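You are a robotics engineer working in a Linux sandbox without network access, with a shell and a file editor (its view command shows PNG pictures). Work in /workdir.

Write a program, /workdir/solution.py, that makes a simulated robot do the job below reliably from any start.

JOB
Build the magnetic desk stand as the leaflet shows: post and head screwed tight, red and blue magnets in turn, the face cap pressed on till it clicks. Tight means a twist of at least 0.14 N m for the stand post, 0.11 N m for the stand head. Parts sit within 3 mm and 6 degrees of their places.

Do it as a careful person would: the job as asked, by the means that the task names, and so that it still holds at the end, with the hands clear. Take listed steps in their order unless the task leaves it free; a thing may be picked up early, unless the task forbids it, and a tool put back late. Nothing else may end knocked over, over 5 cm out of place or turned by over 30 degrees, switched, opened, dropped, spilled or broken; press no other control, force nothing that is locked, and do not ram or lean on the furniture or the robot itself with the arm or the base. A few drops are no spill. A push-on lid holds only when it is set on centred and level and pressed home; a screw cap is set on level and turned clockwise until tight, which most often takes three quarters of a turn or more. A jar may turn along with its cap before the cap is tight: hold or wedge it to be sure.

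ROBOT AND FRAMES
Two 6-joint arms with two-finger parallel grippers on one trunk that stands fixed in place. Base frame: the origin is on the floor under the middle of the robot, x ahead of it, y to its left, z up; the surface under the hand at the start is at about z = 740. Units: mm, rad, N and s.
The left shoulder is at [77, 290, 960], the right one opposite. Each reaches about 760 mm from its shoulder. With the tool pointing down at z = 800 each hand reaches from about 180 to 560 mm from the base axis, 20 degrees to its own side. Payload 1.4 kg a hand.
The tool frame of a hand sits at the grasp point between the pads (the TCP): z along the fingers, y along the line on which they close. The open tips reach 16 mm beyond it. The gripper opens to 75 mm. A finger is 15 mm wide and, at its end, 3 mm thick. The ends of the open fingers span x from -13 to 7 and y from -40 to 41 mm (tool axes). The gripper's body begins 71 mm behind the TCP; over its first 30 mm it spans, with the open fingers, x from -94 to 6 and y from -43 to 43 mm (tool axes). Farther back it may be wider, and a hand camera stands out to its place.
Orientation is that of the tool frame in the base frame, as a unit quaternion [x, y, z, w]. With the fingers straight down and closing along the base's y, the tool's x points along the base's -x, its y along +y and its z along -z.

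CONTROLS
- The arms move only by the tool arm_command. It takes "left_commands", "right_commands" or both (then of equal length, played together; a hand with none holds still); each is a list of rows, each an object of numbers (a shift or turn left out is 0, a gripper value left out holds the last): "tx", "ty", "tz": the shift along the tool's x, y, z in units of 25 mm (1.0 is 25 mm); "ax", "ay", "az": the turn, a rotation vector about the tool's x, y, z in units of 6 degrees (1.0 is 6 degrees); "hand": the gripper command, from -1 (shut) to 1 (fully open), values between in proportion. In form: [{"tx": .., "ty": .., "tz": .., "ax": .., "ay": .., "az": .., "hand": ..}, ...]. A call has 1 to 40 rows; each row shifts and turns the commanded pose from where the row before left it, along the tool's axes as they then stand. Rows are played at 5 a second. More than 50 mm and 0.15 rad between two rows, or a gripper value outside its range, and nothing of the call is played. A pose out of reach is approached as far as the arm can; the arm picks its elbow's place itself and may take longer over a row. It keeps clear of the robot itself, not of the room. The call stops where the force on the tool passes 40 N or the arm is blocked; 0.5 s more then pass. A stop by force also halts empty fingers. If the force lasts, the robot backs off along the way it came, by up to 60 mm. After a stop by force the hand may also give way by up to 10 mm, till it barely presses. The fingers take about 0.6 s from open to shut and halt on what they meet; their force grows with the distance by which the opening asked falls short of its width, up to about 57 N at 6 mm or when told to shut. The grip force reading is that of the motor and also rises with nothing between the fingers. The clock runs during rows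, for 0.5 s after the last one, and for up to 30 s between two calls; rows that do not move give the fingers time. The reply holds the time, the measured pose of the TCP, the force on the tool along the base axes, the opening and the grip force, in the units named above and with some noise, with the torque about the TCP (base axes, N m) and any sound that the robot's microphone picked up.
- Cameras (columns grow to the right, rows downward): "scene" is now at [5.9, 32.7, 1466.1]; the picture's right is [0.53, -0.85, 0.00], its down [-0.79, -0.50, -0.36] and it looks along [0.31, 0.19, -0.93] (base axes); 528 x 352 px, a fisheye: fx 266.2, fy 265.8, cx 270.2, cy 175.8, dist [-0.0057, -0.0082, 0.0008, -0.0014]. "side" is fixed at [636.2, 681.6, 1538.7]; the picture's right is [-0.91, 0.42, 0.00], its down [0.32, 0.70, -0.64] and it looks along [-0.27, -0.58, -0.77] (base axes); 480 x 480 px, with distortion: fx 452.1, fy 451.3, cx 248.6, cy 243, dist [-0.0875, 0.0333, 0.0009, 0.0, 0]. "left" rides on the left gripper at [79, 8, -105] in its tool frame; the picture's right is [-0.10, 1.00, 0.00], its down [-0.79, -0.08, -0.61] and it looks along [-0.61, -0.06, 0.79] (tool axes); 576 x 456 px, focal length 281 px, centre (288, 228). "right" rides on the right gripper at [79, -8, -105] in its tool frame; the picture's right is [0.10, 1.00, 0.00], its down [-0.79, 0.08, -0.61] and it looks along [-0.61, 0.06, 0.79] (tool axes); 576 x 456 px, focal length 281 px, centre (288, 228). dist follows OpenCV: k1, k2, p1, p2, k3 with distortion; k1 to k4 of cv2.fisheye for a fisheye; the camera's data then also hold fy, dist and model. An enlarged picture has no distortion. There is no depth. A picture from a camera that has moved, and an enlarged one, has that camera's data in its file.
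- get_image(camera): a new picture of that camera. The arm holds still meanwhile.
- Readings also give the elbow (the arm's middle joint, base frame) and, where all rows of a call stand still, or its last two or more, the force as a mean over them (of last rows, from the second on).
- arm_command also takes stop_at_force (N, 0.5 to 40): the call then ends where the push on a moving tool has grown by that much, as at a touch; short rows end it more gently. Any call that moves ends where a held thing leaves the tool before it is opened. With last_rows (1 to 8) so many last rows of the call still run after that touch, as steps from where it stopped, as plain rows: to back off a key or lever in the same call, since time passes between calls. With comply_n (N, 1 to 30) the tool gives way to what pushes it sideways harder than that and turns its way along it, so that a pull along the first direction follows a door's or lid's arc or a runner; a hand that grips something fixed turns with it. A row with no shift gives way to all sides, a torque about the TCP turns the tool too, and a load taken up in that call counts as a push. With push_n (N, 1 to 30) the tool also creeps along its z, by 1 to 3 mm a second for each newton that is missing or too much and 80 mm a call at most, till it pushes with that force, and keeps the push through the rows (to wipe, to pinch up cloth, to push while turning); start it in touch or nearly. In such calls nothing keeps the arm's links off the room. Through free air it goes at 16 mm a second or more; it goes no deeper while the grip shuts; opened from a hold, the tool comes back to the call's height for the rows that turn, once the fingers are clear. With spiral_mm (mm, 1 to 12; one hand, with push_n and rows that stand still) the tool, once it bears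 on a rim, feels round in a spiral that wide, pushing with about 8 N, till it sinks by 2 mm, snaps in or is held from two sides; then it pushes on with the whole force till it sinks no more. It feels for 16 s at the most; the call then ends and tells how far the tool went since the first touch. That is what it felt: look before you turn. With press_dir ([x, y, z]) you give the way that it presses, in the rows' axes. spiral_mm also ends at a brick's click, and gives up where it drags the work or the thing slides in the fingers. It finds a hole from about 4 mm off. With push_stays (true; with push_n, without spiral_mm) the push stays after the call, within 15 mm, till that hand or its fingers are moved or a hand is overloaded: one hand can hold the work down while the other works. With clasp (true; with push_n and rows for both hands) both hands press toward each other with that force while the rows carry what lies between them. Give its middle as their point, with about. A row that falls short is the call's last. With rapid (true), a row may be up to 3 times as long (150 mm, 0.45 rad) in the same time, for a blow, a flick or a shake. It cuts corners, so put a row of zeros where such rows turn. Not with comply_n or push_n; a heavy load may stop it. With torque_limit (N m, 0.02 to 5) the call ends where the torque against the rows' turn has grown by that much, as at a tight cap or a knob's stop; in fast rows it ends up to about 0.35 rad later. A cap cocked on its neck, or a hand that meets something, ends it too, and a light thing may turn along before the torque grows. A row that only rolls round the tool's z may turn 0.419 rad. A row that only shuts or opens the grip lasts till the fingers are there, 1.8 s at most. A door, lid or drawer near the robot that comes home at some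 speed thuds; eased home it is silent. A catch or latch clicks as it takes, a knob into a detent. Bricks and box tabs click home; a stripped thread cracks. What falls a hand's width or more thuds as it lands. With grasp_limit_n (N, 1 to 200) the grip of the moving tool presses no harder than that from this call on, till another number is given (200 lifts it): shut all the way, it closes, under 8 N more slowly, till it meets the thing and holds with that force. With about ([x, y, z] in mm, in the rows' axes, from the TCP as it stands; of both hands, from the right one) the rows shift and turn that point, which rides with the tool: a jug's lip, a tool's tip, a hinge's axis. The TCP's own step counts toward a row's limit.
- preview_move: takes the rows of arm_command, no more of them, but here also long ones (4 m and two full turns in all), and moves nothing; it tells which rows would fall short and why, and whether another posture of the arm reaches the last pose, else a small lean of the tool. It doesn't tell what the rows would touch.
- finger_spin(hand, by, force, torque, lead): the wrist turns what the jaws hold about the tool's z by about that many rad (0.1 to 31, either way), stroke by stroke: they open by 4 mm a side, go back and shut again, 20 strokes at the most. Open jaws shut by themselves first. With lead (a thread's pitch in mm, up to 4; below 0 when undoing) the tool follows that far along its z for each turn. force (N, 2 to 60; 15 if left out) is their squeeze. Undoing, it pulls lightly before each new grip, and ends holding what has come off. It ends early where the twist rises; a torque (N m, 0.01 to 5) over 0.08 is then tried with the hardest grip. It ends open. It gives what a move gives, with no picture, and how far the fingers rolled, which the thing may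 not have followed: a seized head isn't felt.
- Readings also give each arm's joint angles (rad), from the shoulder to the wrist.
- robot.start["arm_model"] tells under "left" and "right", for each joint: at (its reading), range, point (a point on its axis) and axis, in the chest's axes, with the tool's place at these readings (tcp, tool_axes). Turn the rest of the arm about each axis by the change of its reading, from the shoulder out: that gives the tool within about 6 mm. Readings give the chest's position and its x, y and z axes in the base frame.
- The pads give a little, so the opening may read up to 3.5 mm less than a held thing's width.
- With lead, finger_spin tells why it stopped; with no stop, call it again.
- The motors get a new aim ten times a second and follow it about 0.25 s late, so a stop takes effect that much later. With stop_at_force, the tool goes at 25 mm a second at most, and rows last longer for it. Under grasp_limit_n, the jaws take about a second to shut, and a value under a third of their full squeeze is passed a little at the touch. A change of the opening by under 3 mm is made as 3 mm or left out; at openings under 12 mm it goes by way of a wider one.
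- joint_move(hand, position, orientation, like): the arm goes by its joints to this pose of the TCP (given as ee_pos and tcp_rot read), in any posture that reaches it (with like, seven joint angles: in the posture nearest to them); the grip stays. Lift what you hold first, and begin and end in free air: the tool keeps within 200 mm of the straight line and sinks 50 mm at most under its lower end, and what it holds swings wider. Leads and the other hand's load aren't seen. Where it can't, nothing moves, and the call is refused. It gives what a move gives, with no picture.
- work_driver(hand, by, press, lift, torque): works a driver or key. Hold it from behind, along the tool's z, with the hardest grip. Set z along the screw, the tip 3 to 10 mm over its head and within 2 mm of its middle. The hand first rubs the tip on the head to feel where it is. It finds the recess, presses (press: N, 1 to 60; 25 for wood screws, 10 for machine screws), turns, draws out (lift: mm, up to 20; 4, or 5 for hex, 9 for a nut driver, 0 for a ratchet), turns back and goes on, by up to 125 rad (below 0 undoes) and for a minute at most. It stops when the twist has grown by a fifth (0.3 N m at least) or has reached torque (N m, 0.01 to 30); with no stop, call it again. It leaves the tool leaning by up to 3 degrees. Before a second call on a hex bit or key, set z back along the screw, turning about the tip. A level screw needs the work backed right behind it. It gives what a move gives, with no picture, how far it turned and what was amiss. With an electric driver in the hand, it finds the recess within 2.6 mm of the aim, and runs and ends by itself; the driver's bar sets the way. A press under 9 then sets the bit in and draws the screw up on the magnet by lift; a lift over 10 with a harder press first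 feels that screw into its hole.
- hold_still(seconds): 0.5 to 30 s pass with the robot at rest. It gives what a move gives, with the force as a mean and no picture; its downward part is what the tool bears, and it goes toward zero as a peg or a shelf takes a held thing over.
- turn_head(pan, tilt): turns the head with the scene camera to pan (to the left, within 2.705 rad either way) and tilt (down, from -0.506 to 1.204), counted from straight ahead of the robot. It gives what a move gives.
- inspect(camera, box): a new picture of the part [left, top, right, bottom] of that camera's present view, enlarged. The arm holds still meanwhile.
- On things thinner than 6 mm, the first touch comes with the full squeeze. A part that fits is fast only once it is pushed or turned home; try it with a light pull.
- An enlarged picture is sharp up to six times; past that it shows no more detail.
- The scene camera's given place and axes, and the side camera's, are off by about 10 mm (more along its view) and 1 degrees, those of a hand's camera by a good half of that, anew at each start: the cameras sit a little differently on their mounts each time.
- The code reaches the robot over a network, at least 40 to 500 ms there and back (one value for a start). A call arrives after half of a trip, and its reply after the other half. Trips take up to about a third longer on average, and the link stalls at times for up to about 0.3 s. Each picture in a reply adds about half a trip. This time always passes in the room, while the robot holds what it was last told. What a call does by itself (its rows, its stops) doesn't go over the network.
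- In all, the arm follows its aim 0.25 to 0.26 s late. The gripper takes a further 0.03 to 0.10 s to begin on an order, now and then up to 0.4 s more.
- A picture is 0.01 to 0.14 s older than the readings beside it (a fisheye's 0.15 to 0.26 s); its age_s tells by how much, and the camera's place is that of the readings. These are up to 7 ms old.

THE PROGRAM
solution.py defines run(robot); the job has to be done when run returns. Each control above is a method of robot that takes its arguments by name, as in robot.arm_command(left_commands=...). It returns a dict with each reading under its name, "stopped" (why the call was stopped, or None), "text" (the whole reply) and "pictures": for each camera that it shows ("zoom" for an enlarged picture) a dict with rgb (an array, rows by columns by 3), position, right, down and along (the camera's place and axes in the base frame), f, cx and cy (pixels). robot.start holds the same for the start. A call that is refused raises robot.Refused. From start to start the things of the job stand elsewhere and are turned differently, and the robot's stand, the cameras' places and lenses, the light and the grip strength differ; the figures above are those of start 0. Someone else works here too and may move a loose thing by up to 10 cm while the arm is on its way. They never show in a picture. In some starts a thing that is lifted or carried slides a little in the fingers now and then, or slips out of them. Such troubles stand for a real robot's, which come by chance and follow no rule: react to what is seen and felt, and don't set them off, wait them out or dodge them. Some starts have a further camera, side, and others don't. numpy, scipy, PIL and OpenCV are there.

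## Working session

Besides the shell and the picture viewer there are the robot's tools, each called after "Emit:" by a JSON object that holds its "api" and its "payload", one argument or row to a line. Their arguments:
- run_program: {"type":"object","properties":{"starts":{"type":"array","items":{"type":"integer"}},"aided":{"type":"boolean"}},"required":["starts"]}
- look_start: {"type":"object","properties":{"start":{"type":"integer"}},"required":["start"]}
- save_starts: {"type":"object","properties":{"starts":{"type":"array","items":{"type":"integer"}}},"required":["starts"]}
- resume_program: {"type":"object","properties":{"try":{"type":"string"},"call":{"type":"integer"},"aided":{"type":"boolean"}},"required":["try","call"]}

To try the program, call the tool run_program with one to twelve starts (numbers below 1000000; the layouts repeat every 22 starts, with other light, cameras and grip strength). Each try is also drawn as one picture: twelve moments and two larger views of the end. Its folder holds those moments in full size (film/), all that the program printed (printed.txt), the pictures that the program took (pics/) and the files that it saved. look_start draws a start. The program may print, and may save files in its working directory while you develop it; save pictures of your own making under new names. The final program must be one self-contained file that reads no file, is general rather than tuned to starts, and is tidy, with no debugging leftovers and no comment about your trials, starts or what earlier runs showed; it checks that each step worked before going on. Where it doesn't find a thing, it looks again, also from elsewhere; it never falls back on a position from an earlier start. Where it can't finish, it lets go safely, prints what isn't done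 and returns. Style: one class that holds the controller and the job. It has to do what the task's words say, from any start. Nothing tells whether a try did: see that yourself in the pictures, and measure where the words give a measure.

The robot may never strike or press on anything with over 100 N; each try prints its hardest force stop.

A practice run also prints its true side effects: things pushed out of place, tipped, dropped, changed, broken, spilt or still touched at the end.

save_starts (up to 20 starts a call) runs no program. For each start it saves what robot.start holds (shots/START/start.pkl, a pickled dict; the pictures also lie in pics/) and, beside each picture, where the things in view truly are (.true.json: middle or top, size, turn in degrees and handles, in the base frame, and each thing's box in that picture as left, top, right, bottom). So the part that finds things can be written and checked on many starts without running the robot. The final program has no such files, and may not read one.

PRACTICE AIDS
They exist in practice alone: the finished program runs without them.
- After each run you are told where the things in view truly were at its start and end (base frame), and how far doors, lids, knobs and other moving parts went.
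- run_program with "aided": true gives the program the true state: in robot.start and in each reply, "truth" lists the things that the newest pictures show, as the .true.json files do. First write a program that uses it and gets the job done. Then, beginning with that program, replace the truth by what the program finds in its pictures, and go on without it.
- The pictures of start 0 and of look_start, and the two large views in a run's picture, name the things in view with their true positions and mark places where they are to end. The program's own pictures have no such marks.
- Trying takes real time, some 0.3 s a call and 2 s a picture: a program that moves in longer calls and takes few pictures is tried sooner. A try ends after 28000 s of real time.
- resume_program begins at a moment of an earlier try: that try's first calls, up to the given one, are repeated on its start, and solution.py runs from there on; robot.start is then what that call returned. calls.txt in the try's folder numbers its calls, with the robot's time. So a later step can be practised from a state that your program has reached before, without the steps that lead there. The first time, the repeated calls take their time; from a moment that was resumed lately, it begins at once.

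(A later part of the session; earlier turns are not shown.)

```bash
cd /workdir && cat src/00_head.py src/10_geom.py
```

```text
"""Builds the magnetic desk stand with two soft arms, steered by their hand cameras."""
import collections
import contextlib
import functools
import itertools
import math

import cv2
import numpy as np
from scipy.optimize import least_squares
from scipy.spatial import ConvexHull
from scipy.spatial.transform import Rotation

Trouble = RuntimeError      # a step did not work out

DEG = math.pi / 180
UP = np.array([0.0, 0.0, 1.0])

# The arm (mm, rad). Joints: base, shoulder, elbow, wrist pitch, wrist swing, roll.
SIDE = {"left": 1, "right": -1}
UPPER_ARM, FOREARM, WRIST, TOOL = 264.0, (245.0, 60.0), 73.6, np.array([44.0, 0.0, 166.75])
ROW_UNITS = np.array([25.0] * 3 + [6 * DEG] * 3)
ROW_GRAIN = np.array([0.1] * 3 + [0.01 * DEG] * 3)                  # to which the robot rounds each row
JOINT_LOW = np.array([-2.0, -1.0, 0.45, -1.5, -1.45, -2.03])
JOINT_HIGH = np.array([2.0, 1.9, 2.75, 1.5, 1.45, 2.03])
DEAD_BAND = np.array([0.25, 1.27, 0.97, 0.72, 0.74, 0.78]) * DEG    # how far friction keeps a joint behind its aim
DROOP = np.array([0, 0.27, 0.22, 0, 0, 0]) * DEG                    # how far weight pulls it past its aim
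SCATTER = np.array([0.2, 0.4, 0.45, 0.4, 0.2, 0.25]) * DEG          # how much the place where it sticks varies
AIM_DOUBT = np.diag(np.r_[2, 2, 2, np.array([0.3] * 3 + [0.1] * 6) * DEG] ** 2)
KICK = np.array([1.0, 1.9, 2.0, 1.3, 1.1, 1.3]) * DEG               # the shortest pulse of the aim that moves it
KICK_GAIN = np.array([0.4, 0.8, 0.8, 0.42, 0.32, 0.35])
ALL_JOINTS = np.ones(6, bool)
ELBOW_STILL = np.array([1, 1, 0, 1, 1, 1], bool)
WRIST_JOINTS = np.array([0, 0, 0, 1, 1, 1], bool)
SHOULDER = np.array([0, 1, 0, 0, 0, 0], bool)
LIFTING_JOINTS = np.array([0, 1, 1, 0, 0, 0], bool)
STIFFNESS = np.array([80.0, 80.0, 80.0, 10.0, 10.0, 10.0])        # N m / rad
ARM_SPREAD = np.r_[12, 12, 7, np.array([0.8, 0.8, 2, 3, 3, 4, 3, 4, 0.7, 0.7, 0.7]) * DEG,
                   2.5, 1.5, 2.5, np.array([0.6, 0.6, 0.6]) * DEG]

SIGHTING = (0.8, 0.8, 0.5, 0.15, 0.15, 0.2)                          # what play in the joints adds (mm, degrees)
EDGE_WEIGHT = 0.25        # worth of one edge point, in 1 / px^2

# From where a hand's camera looks at the foot to calibrate its arm: distance, swing, pitch, and how far it searches.
STANCES = ((270, 0, 5, 60), (220, 0, 15, 15), (210, 35, 25, 15), (210, -35, 25, 15), (330, 15, -5, 10),
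           (180, 0, 32, 8), (190, -10, 0, 8), (200, -75, 10, 10), (200, 75, 10, 10))

# The bench (mm).
TABLE, MAT = 740.0, 752.0
PALLET = (150.0, 350.0)   # half sizes
REGION = (250, 470, 0)    # half sizes of where parts are looked for, about a point 35 mm behind the pallet's middle
ELBOW_ROOM = 87.5         # the head's radius, half the gripper's width and a margin
PEGS = ((75, 135, 0), (75, -135, 0))    # of the post and the head
PEG_LEAN = 19 * DEG                     # how far the post can tip over on its peg
STOCK = {"foot": 1, "cover": 1, "head": 1, "cap": 1, "ballast": 2, "post": 1, "ring": 1, "red": 3, "blue": 3}
DECKS = {"foot": (50, 8.2), "cover": (50, 13), "head": (29.5, 23)}   # what can carry a thing: its radius and height

# Colours in Lab: the hues (degrees) between which each lies, and its least chroma.
COLOURS = {"mat": (160, 215, 13), "red": (5, 45, 26), "ring": (48, 95, 30), "blue": (262, 305, 20)}

# The share of a part's edges that shows it for sure from afar, and the least that will do from near by.
CLEAR_SHARE = {"foot": 0.65, "cover": 0.58, "head": 0.65, "cap": 0.62, "ballast": 0.85, "post": 0.55}
LEAST_SHARE = {**dict.fromkeys(STOCK, 0.4), "cover": 0.35, "post": 0.2}     # the post's sides mirror the mat

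# How a part is held: its width, the heights over its bottom of the fingertips and of the middle of what they can
# hold, the play on each side, and the squeeze (N).
Grip = collections.namedtuple("Grip", "width height middle play squeeze")
GRIPS = {"ballast": Grip(54, 6, 7.4, 7, 40), "cover": Grip(25, 15.5, 19, 8, 40), "ring": Grip(24, 3, 5, 7, 30),
         "post": Grip(20, 45, 50, 8, 40), "head": Grip(59, 9, 16.7, 7, 40), "red": Grip(12, 6.5, 6, 5, 25),
         "blue": Grip(12, 6.5, 6, 5, 25), "cap": Grip(59, 4, 7, 7, 25)}

# What is screwed: the fingertips' height on it, its height on its guide when home, and the twist (N m) it needs.
Screw = collections.namedtuple("Screw", "height home twist")
SCREWS = {"post": Screw(45, 44.3, 0.14), "head": Screw(6, 84.3, 0.11)}
CAP_TOP = 16.0          # over the cap's rim
POCKET_HEIGHT = 148.0   # of the head's pockets over the mat, once the stand is screwed together

# The leans (degrees) from which a part that is let go rights itself.
LEANS = {"red": (0, 12, 24), "blue": (0, 12, 24), "ring": (0, 15, 30, 45), "ballast": (0, 15, 30)}
TIPS = np.array([1.5, 0, 14])   # the point between the fingertips, in the tool frame

# A way to move a part from its pose: the hand, the tool's pose on the part, where it is let go and where it then rests.
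Way = collections.namedtuple("Way", "cost part pose hand hold goal rest", defaults=[None] * 5)
AWKWARD = 45

# The order of the leaflet: each part's kind, the part that guides it, and the height over that part's bottom at which
# it comes to rest. Over that rest: where it is clear of all, where it is lined up, where it meets its guide, and
# where it is past the last edge on which it could catch.
Step = collections.namedtuple("Step", "kind guide height clear hover entry inside")
STEPS = ([Step("ballast", "foot", 3.6, 9, 10, 4.4, 2.1)] * 2 +
         [Step("cover", "foot", 9.4, 47, 41, 35, 20), Step("ring", "foot", 34.3, 22, 26, 20, 6.5),
          Step("post", "foot", 50, 6, 11, 5, 2.7), Step("head", "post", 90, 6, 11, 5, 2.7)] +
         [Step("red", "head", 19, 12, 10, 4, 2.6)] * 3 + [Step("blue", "head", 19, 12, 10, 4, 2.6)] * 3 +
         [Step("cap", "head", 21, 10, 14, 2.5, 1.0)])

# ---------------------------------------------------------------- geometry

def unit(v):
    v = np.asarray(v, float)
    return v / (np.linalg.norm(v, axis=-1, keepdims=True) + 1e-12)


def limited(v, most):
    return unit(v) * min(np.linalg.norm(v), most)


def rot_x(a):
    c, s = math.cos(a), math.sin(a)
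    return np.array([[1, 0, 0], [0, c, -s], [0, s, c]])


def rot_y(a):
    c, s = math.cos(a), math.sin(a)
    return np.array([[c, 0, s], [0, 1, 0], [-s, 0, c]])


def rot_z(a):
    c, s = math.cos(a), math.sin(a)
    return np.array([[c, -s, 0], [s, c, 0], [0, 0, 1]])


def rot_exp(w):
    return cv2.Rodrigues(np.asarray(w, float).reshape(3, 1))[0]


def rot_log(R):
    axis = np.array([R[2, 1] - R[1, 2], R[0, 2] - R[2, 0], R[1, 0] - R[0, 1]]) / 2
    sine = math.sqrt(axis @ axis)
    cosine = (R[0, 0] + R[1, 1] + R[2, 2] - 1) / 2
    if cosine < -0.99:
        return Rotation.from_matrix(R).as_rotvec()
    return axis * (math.atan2(sine, cosine) / sine if sine > 1e-12 else 1.0)


def rot_between(a, b):
    """The shortest turn that takes direction a to direction b."""
    a, b = unit(a), unit(b)
    axis = np.cross(a, b)
    return rot_exp(unit(axis) * math.atan2(np.linalg.norm(axis), a @ b))


def frame(p=(0, 0, 0), R=None):
    T = np.eye(4)
    T[:3, 3] = p
    if R is not None:
        T[:3, :3] = R
    return T


def inverse(T):
    return frame(-T[:3, :3].T @ T[:3, 3], T[:3, :3].T)


def apply(T, points):
    return np.asarray(points, float) @ T[:3, :3].T + T[:3, 3]


def nudged(T, xi):
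    """T shifted by xi[:3] and turned by xi[3:], both along its own axes."""
    return T @ frame(xi[:3], rot_exp(xi[3:]))


def offset(A, B):
    """The xi with nudged(A, xi) == B."""
    D = inverse(A) @ B
    return np.r_[D[:3, 3], rot_log(D[:3, :3])]


def shifted(T, d):
    return frame(T[:3, 3] + d, T[:3, :3])


def turned(T, R, about):
    return frame(about + R @ (T[:3, 3] - about), R @ T[:3, :3])


def heading(v):
    return math.atan2(v[1], v[0])


def wrap(a, period=2 * math.pi):
    return (a + period / 2) % period - period / 2


def tilt_of(T):
    return math.acos(min(1.0, max(-1.0, T[2, 2])))


# ---------------------------------------------------------------- shapes and their edges

def prism(r, z0, z1, x=0.0, y=0.0):
    """An upright cylinder as half-spaces n.p <= d."""
    a = np.arange(24) * math.pi / 12
    n = np.c_[np.cos(a), np.sin(a), 0 * a]
    return np.r_[np.c_[n, 0.985 * r - 0.1 + n @ (x, y, 0)], [[0, 0, 1, z1 - 0.1], [0, 0, -1, -z0 - 0.1]]]


def hull(points):
    planes = np.unique(ConvexHull(points).equations.round(6), axis=0)
    return planes * (1, 1, 1, -1)


def corners(lo, hi):
    return np.array(list(itertools.product(*zip(lo, hi))), float)


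def rectangle(a, b, z, x=0.0):
    c = [(x - a, -b, z), (x + a, -b, z), (x + a, b, z), (x - a, b, z)]
    return [(c[i], c[(i + 1) % 4]) for i in range(4)]


def placed(solids, T):
    out = []
    for s in solids:
        n = s[:, :3] @ T[:3, :3].T
        out.append(np.c_[n, s[:, 3] + n @ T[:3, 3]])
    return out


def joined(pieces):
    """One shape of several, each given with its pose."""
    return dict(pieces=pieces, exact=True, solids=[s for piece, T in pieces for s in placed(piece["solids"], T)])


def hidden(points, eye, solids):
    """Which points have one of the convex solids between them and the eye."""
    out = np.zeros(len(points), bool)
    for s in solids:
        room = s[:, 3] - points @ s[:, :3].T
        rate = (eye - points) @ s[:, :3].T
        t = room / np.where(np.abs(rate) < 1e-9, 1e-9, rate)
        enter = np.maximum(np.where(rate < 0, t, -np.inf).max(1), 0)
        leave = np.minimum(np.where(rate >= 0, t, np.inf).min(1), 1)
        out |= leave > enter
    return out


def outline(shape, eye, step):
    """Points and tangents of a shape's edges as seen from eye (all in the shape's axes)."""
    points, tangents = [], []
    for piece, T in shape.get("pieces", ()):
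        own_points, own_tangents = outline(piece, apply(inverse(T), eye), step)
        points.append(apply(T, own_points))
        tangents.append(own_tangents @ T[:3, :3].T)
    for x, y, z, r, half in shape.get("circles", ()):
        n = int(np.clip(2 * math.pi * r / step, 16, 120))
        a = heading(eye) + (np.arange(n) + 0.5) * 2 * math.pi / n
        a = a[half * (np.cos(a - heading(eye)) - r / math.hypot(eye[0], eye[1], 1)) >= 0]
        points.append(np.c_[x + r * np.cos(a), y + r * np.sin(a), z + 0 * a])
        tangents.append(np.c_[-np.sin(a), np.cos(a), 0 * a])
    lines = list(shape.get("lines", ()))
    for r, z0, z1 in shape.get("walls", ()):
        far = math.hypot(eye[0], eye[1])
        if far > 1.2 * r:
            for side in (-1, 1):
                a = heading(eye) + side * math.acos(r / far)
                lines.append(((r * math.cos(a), r * math.sin(a), z0), (r * math.cos(a), r * math.sin(a), z1)))
    for a, b in lines:
        a, b = np.array(a, float), np.array(b, float)
        n = int(np.clip(np.linalg.norm(b - a) / step, 2, 40))
        points.append(a + np.outer((np.arange(n) + 0.5) / n, b - a))
        tangents.append(np.tile(unit(b - a), (n, 1)))
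    return np.vstack(points), np.vstack(tangents)


def project(view, points):
    q = (np.asarray(points, float) - view["pose"][:3, 3]) @ view["pose"][:3, :3]
    return q[..., :2] / np.maximum(q[..., 2:], 1e-3) * view["f"] + view["centre"]


def sight(view, pixels):
    """Unit rays through pixels, in the base frame."""
    d = (np.asarray(pixels, float) - view["centre"]) / view["f"]
    return unit(np.concatenate([d, np.ones(d.shape[:-1] + (1,))], -1) @ view["pose"][:3, :3].T)


def on_level(view, pixels, z):
    eye, d = view["pose"][:3, 3], sight(view, pixels)
    return eye + d * ((z - eye[2]) / np.minimum(d[..., 2:], -1e-3))


def make_view(picture, pose):
    lab = cv2.cvtColor(picture["rgb"].astype(np.float32) / 255, cv2.COLOR_RGB2Lab)
    lab = cv2.GaussianBlur(lab, (0, 0), 0.9)
    grain = float(np.median(np.linalg.norm(lab[:, 2:] - lab[:, :-2], axis=2))) / 2
    return {"rgb": picture["rgb"], "lab": lab, "grain": max(grain, 0.12), "pose": pose, "f": picture["f"],
            "centre": np.array([picture["cx"], picture["cy"]]) - 0.5, "screens": []}


def seen_edges(view, shape, T, spacing=5.0):
    """The edge points of a shape at pose T that the view should show, with their normals in the picture."""
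    eye = view["pose"][:3, 3]
    own_eye = apply(inverse(T), eye)
    points, tangents = outline(shape, own_eye, spacing * np.linalg.norm(own_eye) / view["f"])
    world = apply(T, points)
    px = project(view, world)
    along = project(view, apply(T, points + 0.1 * tangents)) - px
    height, width = view["lab"].shape[:2]
    keep = (px > 4).all(1) & (px < (width - 5, height - 5)).all(1)
    keep &= ~hidden(points, own_eye, shape.get("solids", ())) & ~hidden(world, eye, view["screens"])
    along = unit(along[keep])
    return points[keep], px[keep], np.c_[-along[:, 1], along[:, 0]]


def probe_edges(view, px, normals, reach):
    """For each point, the step along its normal to the likeliest edge, and how clear that edge is (0 to 1)."""
    s = np.arange(-math.ceil(reach) - 2, math.ceil(reach) + 3, dtype=np.float32)
    along = np.c_[normals[:, 1], -normals[:, 0]]
    profile = 0
    for side in (-1.5, 0, 1.5):
        grid = ((px + side * along)[:, None] + normals[:, None] * s[:, None]).astype(np.float32)
        profile = profile + cv2.remap(view["lab"], grid, None, cv2.INTER_LINEAR, borderMode=cv2.BORDER_REPLICATE)
    slope = np.linalg.norm(profile[:, 2:] - profile[:, :-2], axis=2) / 6
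    before, mid, after = slope[:, :-2], slope[:, 1:-1], slope[:, 2:]
    peak = (mid >= before) & (mid > after)
    at = s[2:-2] + 0.5 * (before - after) / np.minimum(before - 2 * mid + after, -1e-6) * peak
    clear = peak * mid ** 2 / (mid ** 2 + (4 * view["grain"]) ** 2)
    best = np.argmax(clear * mid ** 0.3 * np.exp(-(at / reach) ** 2), axis=1)
    rows = np.arange(len(px))
    return at[rows, best], clear[rows, best]


def edge_rates(view, T, points, normals):
    """Where a shape's points show, and how far they move along their normals as the shape is nudged."""
    C = inverse(view["pose"]) @ T
    q = apply(C, points)
    flat = q[:, :2] / q[:, 2:]
    push = np.c_[normals, -(normals * flat).sum(1)] * view["f"] / q[:, 2:] @ C[:3, :3]
    return flat * view["f"] + view["centre"], np.c_[push, np.cross(points, push)]


def fit_shape(view, shape, T, prior, reaches=(10, 6, 4, 2.5, 2)):
    """Pull a shape's edges onto the picture's edges.

    prior is (pose, information) about the shape's own axes. Returns the pose, the information that the picture
    alone gives, and the share of the edges that were found. Rounded edges make a part look a little larger or
    smaller, and so nearer or farther, than it is; the fit allows for that."""
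    depth = np.r_[(T[:3, 3] - view["pose"][:3, 3]) @ T[:3, :3], 0, 0, 0] * (0.003 if shape.get("exact") else 0.01)
    loose = loosened(prior[1], np.outer(depth, depth))
    for reach in reaches:
        points, px, normals = seen_edges(view, shape, T)
        if len(points) < 12:
            return T, np.zeros((6, 6)), 0.0
        step, clear = probe_edges(view, px, normals, reach)
        goal = px + normals * step[:, None]
        for _ in range(3):
            px, J = edge_rates(view, T, points, normals)
            miss = ((goal - px) * normals).sum(1)
            weight = clear / (1 + (miss / (0.3 * reach)) ** 2) ** 2 * EDGE_WEIGHT
            info = J.T @ (J * weight[:, None])
            T = nudged(T, np.linalg.solve(info + loose, J.T @ (weight * miss) + loose @ offset(T, prior[0])))
    share = float(np.sum(clear * np.exp(-(miss / 1.5) ** 2))) / max(len(miss), 24)
    return nudged(T, depth * (depth @ loose @ offset(T, prior[0]))), loosened(info, np.outer(depth, depth)), share


def loosened(info, variance):
    return np.linalg.inv(np.linalg.inv(info + spread(*[300] * 6)) + variance)


def grown(image, radius):
    return cv2.dilate(image, cv2.getStructuringElement(cv2.MORPH_ELLIPSE, (2 * int(radius) + 1,) * 2))


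def edge_maps(view, slack):
    """For 12 directions, how clear an edge across that direction lies within slack pixels."""
    if "edges" not in view:
        gx, gy = (cv2.Sobel(view["lab"], cv2.CV_32F, i, 1 - i, scale=1 / 8) for i in (1, 0))
        xx, xy, yy = (gx * gx).sum(2), (gx * gy).sum(2), (gy * gy).sum(2)
        view["edges"] = []
        for a in np.arange(12) * math.pi / 12:
            c, s = math.cos(a), math.sin(a)
            across = np.maximum(c * c * xx + 2 * c * s * xy + s * s * yy, 0)
            power = np.maximum(np.sqrt(across) - 2 * np.sqrt(np.maximum(xx + yy - across, 0)), 0)
            power = cv2.GaussianBlur(power, (0, 0), 1.0) ** 2
            view["edges"].append(power / (power + (3 * view["grain"]) ** 2))
    if view.get("slack") != slack:
        view["slack"] = slack
        view["maps"] = np.stack([cv2.GaussianBlur(grown(m, slack), (0, 0), 0.5 * slack) for m in view["edges"]])
    return view["maps"]


def best_shifts(view, maps, shape, poses, shifts, apart, count):
    """Try each pose at each shift; returns for each pose the best few (score, pose, shift), apart pixels apart."""
    height, width = maps.shape[1:]
    found = []
    for T in poses:
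        points, _, normals = seen_edges(view, shape, T, spacing=9.0)
        if len(points) < 8:
            continue
        pick = np.linspace(0, len(points) - 1, min(len(points), 70)).astype(int)
        bins = np.round(np.arctan2(normals[pick, 1], normals[pick, 0]) * 12 / math.pi).astype(int) % 12
        px = np.round(project(view, apply(T, points[pick]) + shifts[:, None])).astype(int)
        score = maps[bins, px[..., 1].clip(0, height - 1), px[..., 0].clip(0, width - 1)].mean(1)
        middle = px.mean(1)
        for _ in range(count):
            i = int(np.argmax(score))
            found.append((score[i], T, shifts[i]))
            score[np.linalg.norm(middle - middle[i], axis=1) < apart] = -1
    return found


def scan_shape(view, shape, poses, shifts, slack, count):
    """The best few (pose, shift) of all poses at all shifts."""
    found = best_shifts(view, edge_maps(view, slack), shape, poses, shifts, 3 * slack, count)
    return [(T, shift) for _, T, shift in sorted(found, key=lambda f: -f[0])[:count]]


def find_shape(view, shape, poses, doubt, info, deep=0, slack=None, rate=lambda fit: fit):
    """Search for a shape within doubt mm of some poses, across the line of sight, and fit it with info as prior."""
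    to_it = poses[0][:3, 3] - view["pose"][:3, 3]
    pixel = np.linalg.norm(to_it) / view["f"]
    slack = slack or int(np.clip(doubt / pixel / 20, 3, 7))
    shifts = lattice((doubt, doubt, deep), (slack * pixel, slack * pixel, max(deep / 2, 1))) @ rot_between(UP, -to_it).T
    guesses = [(poses[0], np.zeros(3))] + scan_shape(view, shape, poses, shifts, slack, 4)
    reaches = (3 * slack, 2 * slack, min(5, 2 * slack), min(3.5, 2 * slack), 2.5, 2)
    return max((rate(fit_shape(view, shape, shifted(T, shift), (T, info), reaches)) for T, shift in guesses),
               key=lambda fit: fit[2] * len(seen_edges(view, shape, fit[0])[0]) ** 0.5)


def spread(*sigmas):
    """An information matrix from six spreads: three in mm, three in degrees."""
    return np.diag(np.r_[sigmas[:3], np.radians(sigmas[3:])] ** -2.0)


def lattice(half, step):
    """Shifts on a grid of the given half-widths and steps along x, y and z."""
    axes = [np.arange(-int(h / s), int(h / s) + 1) * s for h, s in zip(half, np.broadcast_to(step, 3))]
    return np.stack(np.meshgrid(*axes), -1).reshape(-1, 3)
```

```bash
cd /workdir && cat src/15_parts.py src/20_arm.py src/25_find.py
```

```text
# ---------------------------------------------------------------- the parts and the gripper

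def turned_shape(rims, walls, body, near=(), far=(), holes=(), lines=(), exact=False):
    """A round part: its rims (z, r), some of which show only on the near or the far side, the walls whose
    sides show (r, z0, z1), its bulk (r, z0, z1) and its holes (x, y, z, r)."""
    circles = [(0, 0, z, r, half) for half, group in ((0, rims), (1, near), (-1, far)) for z, r in group]
    return dict(circles=circles + [(*hole, 0) for hole in holes], walls=walls, lines=lines, exact=exact,
                solids=[prism(*b) for b in body])


POCKETS = [(18.12 * math.cos(a), 18.12 * math.sin(a)) for a in np.arange(6) * math.pi / 3]
SEATS = {"ballast": [(23, 0), (-23, 0)], "red": POCKETS[::2], "blue": POCKETS[1::2]}
MAGNET = turned_shape([(12, 5.2), (11.15, 6), (0.75, 6), (0, 5.2)], [(6, 1, 11)], [(6, 0.9, 11), (5, 0, 12)])
SHAPES = {
    "foot": turned_shape([(8.2, 50), (0, 50), (18.2, 8.9), (8.2, 8.9), (54.3, 3)], [(4, 18, 52), (8.9, 8, 18)],
                         [(50, 0, 8), (8.9, 8, 18), (4, 18, 52.5)],
                         lines=rectangle(10.75, 27.75, 8.2, 23) + rectangle(10.75, 27.75, 8.2, -23), exact=True),
    "ballast": dict(lines=rectangle(9.5, 26.7, 14.9) + rectangle(9.8, 26.8, 0.4),
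                    solids=[hull(corners((-9.7, -26.7, 0), (9.7, 26.7, 14.3)))]),
    "cover": turned_shape([(0, 50), (24.6, 12.5), (13, 12.5), (24.6, 5.1)], [(12.5, 13, 24)],
                          [(50, 0.2, 10), (48.8, 9, 12.6), (12.3, 12, 24.3)], near=[(13, 48.8)], far=[(12.65, 49.45)]),
    "ring": turned_shape([(10, 11.33), (9.33, 12), (0.67, 12), (9.33, 4.57)], [(12, 1, 9)], [(12, 0.7, 9.3)]),
    "post": turned_shape([(84.3, 9.8), (0, 10), (94.6, 3)], [(10, 0, 83), (4, 85, 92)],
                         [(10, 0.2, 83.8), (3.9, 83, 93.3)]),
    "head": turned_shape([(23, 26.5), (19.05, 29.5), (19.05, 26.5), (14.45, 29.5), (0, 10)], [],
                         [(26.5, 19.3, 22.9), (29.5, 14.7, 18.8), (10, 0, 15)],
                         holes=[(x, y, 23, 6.48) for x, y in POCKETS], exact=True),
    "red": MAGNET,
    "blue": MAGNET,
    "cap": turned_shape([(0, 29.5)], [(29.5, 0, 13)], [(29.5, 0.2, 13), (26.5, 0, 15.7)],
                        near=[(12, 29.5), (14.9, 26.8)], far=[(16, 26.8), (14.7, 29.4)]),
}
POST_ENDS = {**SHAPES["post"], "walls": SHAPES["post"]["walls"][1:]}
BERTH = prism(34, 10, 36)       # kept free around the head, since a touch up there tips the stand
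MAT_SHAPE = dict(lines=rectangle(PALLET[0] - 4, PALLET[1] - 4, 0), exact=True)
RIMS = [corners((s * (PALLET[0] - 6), -PALLET[1], -12), (s * (PALLET[0] + 2), PALLET[1], 0)) for s in (-1, 1)]
RIMS += [corners((-PALLET[0], s * (PALLET[1] - 6), -12), (PALLET[0], s * (PALLET[1] + 2), 0)) for s in (-1, 1)]
RIM_SOLIDS = [hull(rim * (0.98, 0.99, 1) - UP) for rim in RIMS]
PALLET_SOLIDS = [hull(corners((-PALLET[0], -PALLET[1], -12), (*PALLET, 0)))] + [prism(4, 0, 11, *p[:2]) for p in PEGS]
TABLE_EDGE = corners((-216, -500, -14), (-202, 500, -12))
TABLE_BULK = corners((-210, -900, -300), (700, 900, -12))
LEAFLET = dict(lines=[((0, -210, 3), (0, 210, 3))] + [((0, y, 3), (45, y, 65)) for y in (-210, 210)])
LEAFLET_BULK = np.array([(x, y, z) for y in (-215, 215) for x, z in ((-4, 0), (-4, 5), (185, 270), (250, 0))], float)


def finger_point(width, side, x, z, depth=1.0):
    """A point of a finger in the tool frame; depth runs from its pad (0) to its back (1)."""
    thickness = 2.9 + 0.178 * (16 - z) + 0.25 * min(max(-14 - z, 0), 35)
    return x, side * (width / 2 + depth * thickness), z


def finger_back(z):
    return -4 - 0.886 * (16 - z)


def finger_shape(width):
    """The edges of both fingertips that the hand's camera sees against the mat."""
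    lines = []
    for side in (-1, 1):
        ends = (((7, 15.3, 1), (7, -12, 1)), ((7, 16.25, 0.27), (7, 16.25, 0.9)), ((7, 16, 0), (-4, 16, 0)),
                ((-4, 16, 0), (finger_back(0), 0, 0)))
        lines += [[finger_point(width, side, *end) for end in pair] for pair in ends]
    return dict(lines=lines, exact=True)


def finger_solids(width):
    return [hull([finger_point(width - 0.6, side, x, z, depth) for z in zs for x in (7.3, finger_back(z) - 0.3)
                  for depth in (0, 1.2)]) for side in (-1, 1) for zs in ((16.5, -14), (-14, -71))]


@functools.lru_cache(maxsize=None)
def gripper_balls(width):
    """Balls (x, y, z, r) in the tool frame that cover the fingers, the gripper's body and its camera."""
    balls = []
    for z, step, r in [(z, 3, 0) for z in (16, 13, 10, 7, 4)] + [(z, 7, 1) for z in (0, -6, -12, -20)] + \
                      [(z, 14, 4) for z in (-32, -45, -58)]:
        for x in np.linspace(7, finger_back(z), int((7 - finger_back(z)) / step) + 2):
            balls += [(*finger_point(width, side, x, z, depth), r) for side in (-1, 1) for depth in (0, 1)]
    balls += [(*p, 12) for p in lattice((45, 36, 18), 18 - 1e-6) + (-42, 0, -99)]
    balls += [(-97, y, -72, 12) for y in (-30, -10, 10, 30)]
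    stalk = (84, -110, 24), (55, -116, 16), (28, -120, 16), (0, -124, 16)
    balls += [(x, y, z, r) for x, z, r in stalk for y in (-8, 8)]
    balls += [(-TOOL[0], 0, z, 33) for z in (-120, -145, -170, -195)]
    return np.array(balls)


@functools.lru_cache(maxsize=None)
def part_balls(kind):
    points, _ = outline(SHAPES[kind], np.array([500.0, 0, 0]), 8)
    return np.c_[points, np.zeros(len(points))]


def moved_balls(T, balls):
    return np.c_[apply(T, balls[:, :3]), balls[:, 3]]


def gaps(balls, solids):
    """The least room between some balls and each of some convex solids; above 30 mm it is only an estimate."""
    points = np.ascontiguousarray(balls[:, :3].T)
    low, high = (balls[:, :3] - balls[:, 3:]).min(0), (balls[:, :3] + balls[:, 3:]).max(0)
    rough = [(s[:, :3] @ (low + high) / 2 - np.abs(s[:, :3]) @ (high - low) / 2 - s[:, 3]).max() for s in solids]
    return np.array([far if far > 30 else ((s[:, :3] @ points - s[:, 3:]).max(0) - balls[:, 3]).min()
                     for s, far in zip(solids, rough)])


def clearance(balls, solids):
    return gaps(balls, solids).min(initial=1e3)


def part_points(kind, T):
    return apply(T, part_balls(kind)[:, :3])


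def span_of(kind):
    return part_balls(kind)[:, :2].max()


def grip_pose(kind, yaw, pitch, height=None):
    """Where the tool holds a part, in the part's axes."""
    R, height = tool_axes(yaw, pitch), GRIPS[kind].height if height is None else height
    lowest = min((R @ (x, 0, 16))[2] for x in (-4, 7))
    x, y, _ = R @ (1.5 + 3.5 * pitch, 0, 16)
    ahead = (GRIPS[kind].middle - height - 2) * math.tan(pitch - 20 * DEG) if kind == "head" else 0
    return frame(rot_z(yaw) @ (ahead, 0, height - lowest) - (x, y, 0), R)


def gape(kind, pose):
    """How wide the fingers open to come straight down around a part; a leaning post needs more."""
    return 72 if kind == "post" and 7 * DEG < tilt_of(pose) < 60 * DEG else GRIPS[kind].width + 2 * GRIPS[kind].play


def tipped(kind, pose, yaw, lean):
    """A part standing at pose, tipped over its lower edge about the line on which a grip at yaw closes."""
    edge = rot_z(yaw) @ (np.sign(lean) * part_balls(kind)[:, 0].max(), 0, 0)
    return pose @ turned(np.eye(4), rot_z(yaw) @ rot_y(lean) @ rot_z(-yaw), edge)


def namings(kind, pose):
    """A part that looks the same upside down has two poses. Returns those that are not head down."""
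    poses = [pose]
    if kind in ("ballast", "ring", "red", "blue"):
        poses.append(turned(pose, rot_exp(pose[:3, 1] * math.pi), middle_of(kind, pose)))
    return [T for T in poses if T[2, 2] > -0.5]


def like(kind, pose, old):
    """Of the poses that describe the same lie of a part, the one nearest to old."""
    pose = max(namings(kind, pose) or [pose], key=lambda T: T[:3, 2] @ old[:3, 2])
    period = {"ballast": math.pi, "head": math.pi / 3}.get(kind, 1e-6)
    turn = heading((pose[:3, :3].T @ rot_between(old[:3, 2], pose[:3, 2]) @ old[:3, :3])[:, 0])
    return pose @ frame(R=rot_z(turn - wrap(turn, period)))

# ---------------------------------------------------------------- the arm

PLATFORM = hull(corners((-165, -480, 0), (162, 480, 860)))      # taken down to the floor: a hand would hook under it
BODY = [hull(corners((-300, -700, 0), (172, 700, 865))), prism(80, 0, 1005, 51, 300), prism(80, 0, 1005, 51, -300)]


def arm_base(hand):
    return np.array([60.0, 300.0 * SIDE[hand], 960.0])


def chain(hand, a):
    """The tool pose and the six joint axes (points, directions) at joint angles a."""
    base = arm_base(hand)
    R0 = rot_z(a[0])
    shoulder = base + 20 * R0[:, 0]
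    elbow = shoulder + R0 @ rot_y(a[1]) @ (0, 0, UPPER_ARM)
    wrist = elbow + R0 @ rot_y(a[1] + a[2]) @ (-FOREARM[1], 0, FOREARM[0])
    R3 = R0 @ rot_y(a[1] + a[2] + a[3])
    knuckle = wrist + WRIST * R3[:, 2]
    R = R3 @ rot_x(-a[4]) @ rot_z(a[5])
    points = np.array([base, shoulder, elbow, wrist, knuckle, knuckle])
    axes = np.array([R0[:, 2], R0[:, 1], R0[:, 1], R0[:, 1], -R3[:, 0], R[:, 2]])
    return frame(knuckle + R @ TOOL, R), points, axes


def forward(hand, a):
    return chain(hand, a)[0]


def jacobian(hand, a, point=None):
    """How a point on the tool shifts (mm) and the tool turns (rad) with each joint."""
    T, points, axes = chain(hand, a)
    return np.r_[np.cross(axes, (T[:3, 3] if point is None else point) - points).T, axes.T]


def backward(hand, T):
    """The joint angles for tool pose T; where the arm is too short, they stretch it."""
    R = T[:3, :3]
    w = T[:3, 3] - R @ TOOL - arm_base(hand)
    a0 = heading(w)
    local = rot_z(-a0) @ R
    a4 = math.asin(np.clip(local[1, 2], -1, 1))
    pitch = math.atan2(local[0, 2], local[2, 2]) % (2 * math.pi)
    a5 = heading((rot_y(pitch) @ rot_x(-a4)).T @ local[:, 0])
    out = math.hypot(w[0], w[1]) - 20 - WRIST * math.sin(pitch)
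    up = w[2] - WRIST * math.cos(pitch)
    fore = math.hypot(*FOREARM)
    c = (out * out + up * up - UPPER_ARM ** 2 - fore ** 2) / (2 * UPPER_ARM * fore)
    c = min(max(c, -1.0), 1.0)
    bend = math.acos(c)
    a1 = math.atan2(out, up) - math.atan2(fore * math.sin(bend), UPPER_ARM + fore * c)
    a2 = bend + math.atan2(FOREARM[1], FOREARM[0])
    return np.array([a0, a1, a2, pitch - a1 - a2, a4, a5])


def levers(a):
    """How far out the wrist is from the shoulder, the elbow and the wrist's pitch joint."""
    forearm = FOREARM[0] * math.sin(a[1] + a[2]) - FOREARM[1] * math.cos(a[1] + a[2])
    return np.cumsum([WRIST * math.sin(a[1] + a[2] + a[3]), forearm, UPPER_ARM * math.sin(a[1])])[::-1]


def sag(a, x):
    """How far the arm's own weight bends each joint beyond its reading."""
    return np.r_[0, x[11:14] * levers(a) / 500, 0, 0]


def burden(a):
    """By what factor the arm's own weight changes each joint's friction."""
    return np.r_[1, 0.24 + abs(levers(a)[0]) / 500, 1, 1, 1, 1]


def arm_balls(hand, a, width):
    """Balls in the tool frame that cover the gripper, the wrist and the forearm."""
    T, points, axes = chain(hand, a)
    balls = [(*(points[4] + out * axes[4]), 36) for out in (45, 72)]
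    balls += [(*p, 42) for p in np.linspace(points[3], points[2], 6)]
    return np.r_[gripper_balls(round(width)), moved_balls(inverse(T), np.array(balls))]


def body_room(hand, a, width):
    """The room between the gripper and the robot's own body, of which the robot keeps it clear."""
    return clearance(moved_balls(forward(hand, a), gripper_balls(round(width))), BODY)


def true_pose(hand, a, x):
    """The tool pose at read angles a, given the arm's errors x: base, joint zeros, sag and hand."""
    T = forward(hand, a + x[5:11] + sag(a, x))
    return nudged(shifted(turned(T, rot_exp((x[3], x[4], 0)), arm_base(hand)), x[:3]), x[14:20])


def tool_axes(yaw, pitch):
    """The tool with its pads closing level, facing along yaw, its tips leaning forward by pitch."""
    return rot_z(yaw) @ np.diag([-1.0, 1.0, -1.0]) @ rot_y(-pitch)


# ---------------------------------------------------------------- finding things in a wide view

def resting(kind, R):
    """The pose of a part turned by R that lies on the plane z = 0 with its middle over the origin."""
    points = part_balls(kind)[:, :3]
    x, y, _ = R @ (0, 0, points[:, 2].max() / 2)
    return frame((-x, -y, -(points @ R.T)[:, 2].min()), R)


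@functools.lru_cache(maxsize=None)
def rests(kind):
    """The poses in which a part may lie: the upright ones, and those on its side or askew."""
    def around(count, degrees, tilt=0.0, spin=0):
        return [resting(kind, rot_z(k * degrees / count * DEG) @ rot_y(tilt * DEG) @ rot_z(spin * DEG))
                for k in range(count)]

    upright = around(*{"foot": (12, 180), "ballast": (18, 180), "head": (4, 60)}.get(kind, (1, 0)))
    if kind == "head":
        return upright, around(12, 360, 36.5) + around(12, 360, 36.5, 30) + around(6, 360, 16) + around(6, 360, 16, 30)
    askew = {"foot": (0, 0), "ballast": (18, 180, 90), "post": (48, 360, 90), "cover": (8, 360, 14),
             "cap": (8, 360, 16)}
    return upright, around(*askew.get(kind, (9, 180, 90)))


def middle_of(kind, T):
    return apply(T, (0, 0, part_balls(kind)[:, 2].max() / 2))


def distance(kind, A, B):
    return np.linalg.norm(middle_of(kind, A) - middle_of(kind, B))


def rated(view, kind, fit, taken=()):
    """A fit, marked down where other things have the same edges, such as like parts at the taken poses."""
    T, info, share = fit
    if kind == "post" and tilt_of(T) > 60 * DEG:        # any long edge could pass for its side, but not for its ends
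        share = math.sqrt(share * fit_shape(view, POST_ENDS, T, (T, spread(*[0.5] * 6)), (4, 3, 2))[2])
    if SHAPES[kind] is MAGNET:
        inside = 0.7 * seen_edges(view, MAGNET, T)[1] + 0.3 * project(view, middle_of(kind, T))
        columns, rows = inside.astype(int).clip(0, np.subtract(view["lab"].shape[1::-1], 1)).T
        warmth = view["lab"][rows, columns, 2].sum() / max(len(rows), 1)
        share *= (warmth if kind == "red" else -warmth) > -2
    return T, info, share * all(distance(kind, T, other) > 10 for other in taken)


def colour_mask(view, colour):
    low, high, least = COLOURS[colour]
    a, b = view["lab"][..., 1], view["lab"][..., 2]
    hue = np.degrees(np.arctan2(b, a))
    return (((hue - low) % 360 < high - low) & (np.hypot(a, b) > least)).astype(np.uint8)


def silhouette(view, points):
    mask = np.zeros(view["lab"].shape[:2], np.uint8)
    return cv2.fillConvexPoly(mask, cv2.convexHull(project(view, points).clip(-1e4, 1e4).astype(np.int32)), 1)


def blurred(mask, sigma):
    return cv2.GaussianBlur(mask.astype(np.float32), (0, 0), sigma)


def patches(mask, pixel):
    """Where a colour covers more than a few small parts could."""
    return grown((blurred(mask, 22 / pixel) > 0.22).astype(np.uint8), 14 / pixel)


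def colour_spots(mask, radius):
    """The middles of round patches of about that radius (px), the fullest first."""
    fill = blurred(mask, 0.6 * radius)
    spots = []
    while fill.max() > 0.35 and len(spots) < 12:
        spots.append(cv2.minMaxLoc(fill)[3])
        cv2.circle(fill, spots[-1], int(1.75 * radius), 0, -1)
    return spots


def mat_outline(view):
    """The green mat's pose, roughly, from its patch of colour."""
    _, labels, stats, _ = cv2.connectedComponentsWithStats(colour_mask(view, "mat"))
    if len(stats) < 2:
        raise Trouble("the pallet is not seen")
    mask = labels == 1 + np.argmax(stats[1:, cv2.CC_STAT_AREA])
    rim = cv2.convexHull(np.argwhere(mask)[:, ::-1])[:, 0]
    middle, size, degrees = cv2.minAreaRect(on_level(view, rim, MAT)[:, :2].astype(np.float32))
    if np.abs(np.sort(size) / 2 / PALLET - 1).max() > 0.2:
        raise Trouble("the pallet is not seen")
    return frame((*middle, MAT), rot_z(wrap((degrees + 90 * (size[0] > size[1])) * DEG, math.pi))), mask


def mat_pose(view):
    """The mat's rough pose and, from its edges, its exact one."""
    rough, mask = mat_outline(view)
    patch = {**view, "lab": 50 * blurred(np.dstack([mask] * 3), 1.0)}
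    seen, _, share = fit_shape(patch, MAT_SHAPE, rough, (rough, spread(30, 30, 30, 3, 3, 3)), (20, 12, 8, 5, 3, 2))
    if share < 0.5:
        raise Trouble("the pallet is not seen")
    return rough, seen


def unbent(picture, pose):
    """A fisheye picture as a plain view."""
    height, width = picture["rgb"].shape[:2]
    lens = np.array([[picture["f"], 0, picture["cx"]], [0, picture.get("fy", picture["f"]), picture["cy"]], [0, 0, 1]])
    plain = np.array([[picture["f"], 0, width], [0, picture["f"], height], [0, 0, 1]])
    grid = cv2.fisheye.initUndistortRectifyMap(lens, np.array(picture["dist"], float), np.eye(3), plain,
                                               (2 * width, 2 * height), cv2.CV_32FC1)
    rgb = cv2.remap(picture["rgb"], *grid, cv2.INTER_LINEAR)
    return make_view({"rgb": rgb, "f": picture["f"], "cx": width, "cy": height}, pose), np.dstack(grid)


def stitched(pictures, pose, points):
    """Enlarged pictures from one standpoint, joined into one view that shows the points."""
    f = 1.15 * np.linalg.norm(points.mean(0) - pose[:3, 3])
    px = project({"pose": pose, "f": f, "centre": np.zeros(2)}, points)
    centre, size = -px.min(0), tuple(np.ptp(px, axis=0).astype(int))
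    total, weight = 0, 1e-6
    for picture in pictures:
        scale = f / picture["f"]
        shift = centre - 0.5 - scale * (np.array([picture["cx"], picture["cy"]]) - 0.5)
        warp = np.c_[scale * np.eye(2), shift]
        inside = np.pad(np.ones(np.subtract(picture["rgb"].shape[:2], 4), np.uint8), 2)
        share = cv2.warpAffine(cv2.distanceTransform(inside, cv2.DIST_C, 3), warp, size)[..., None] ** 2
        total = total + share * cv2.warpAffine(picture["rgb"], warp, size, flags=cv2.INTER_CUBIC)
        weight = weight + share
    return make_view({"rgb": (total / weight).round().astype(np.uint8), "f": f, "cx": centre[0], "cy": centre[1]}, pose)
```

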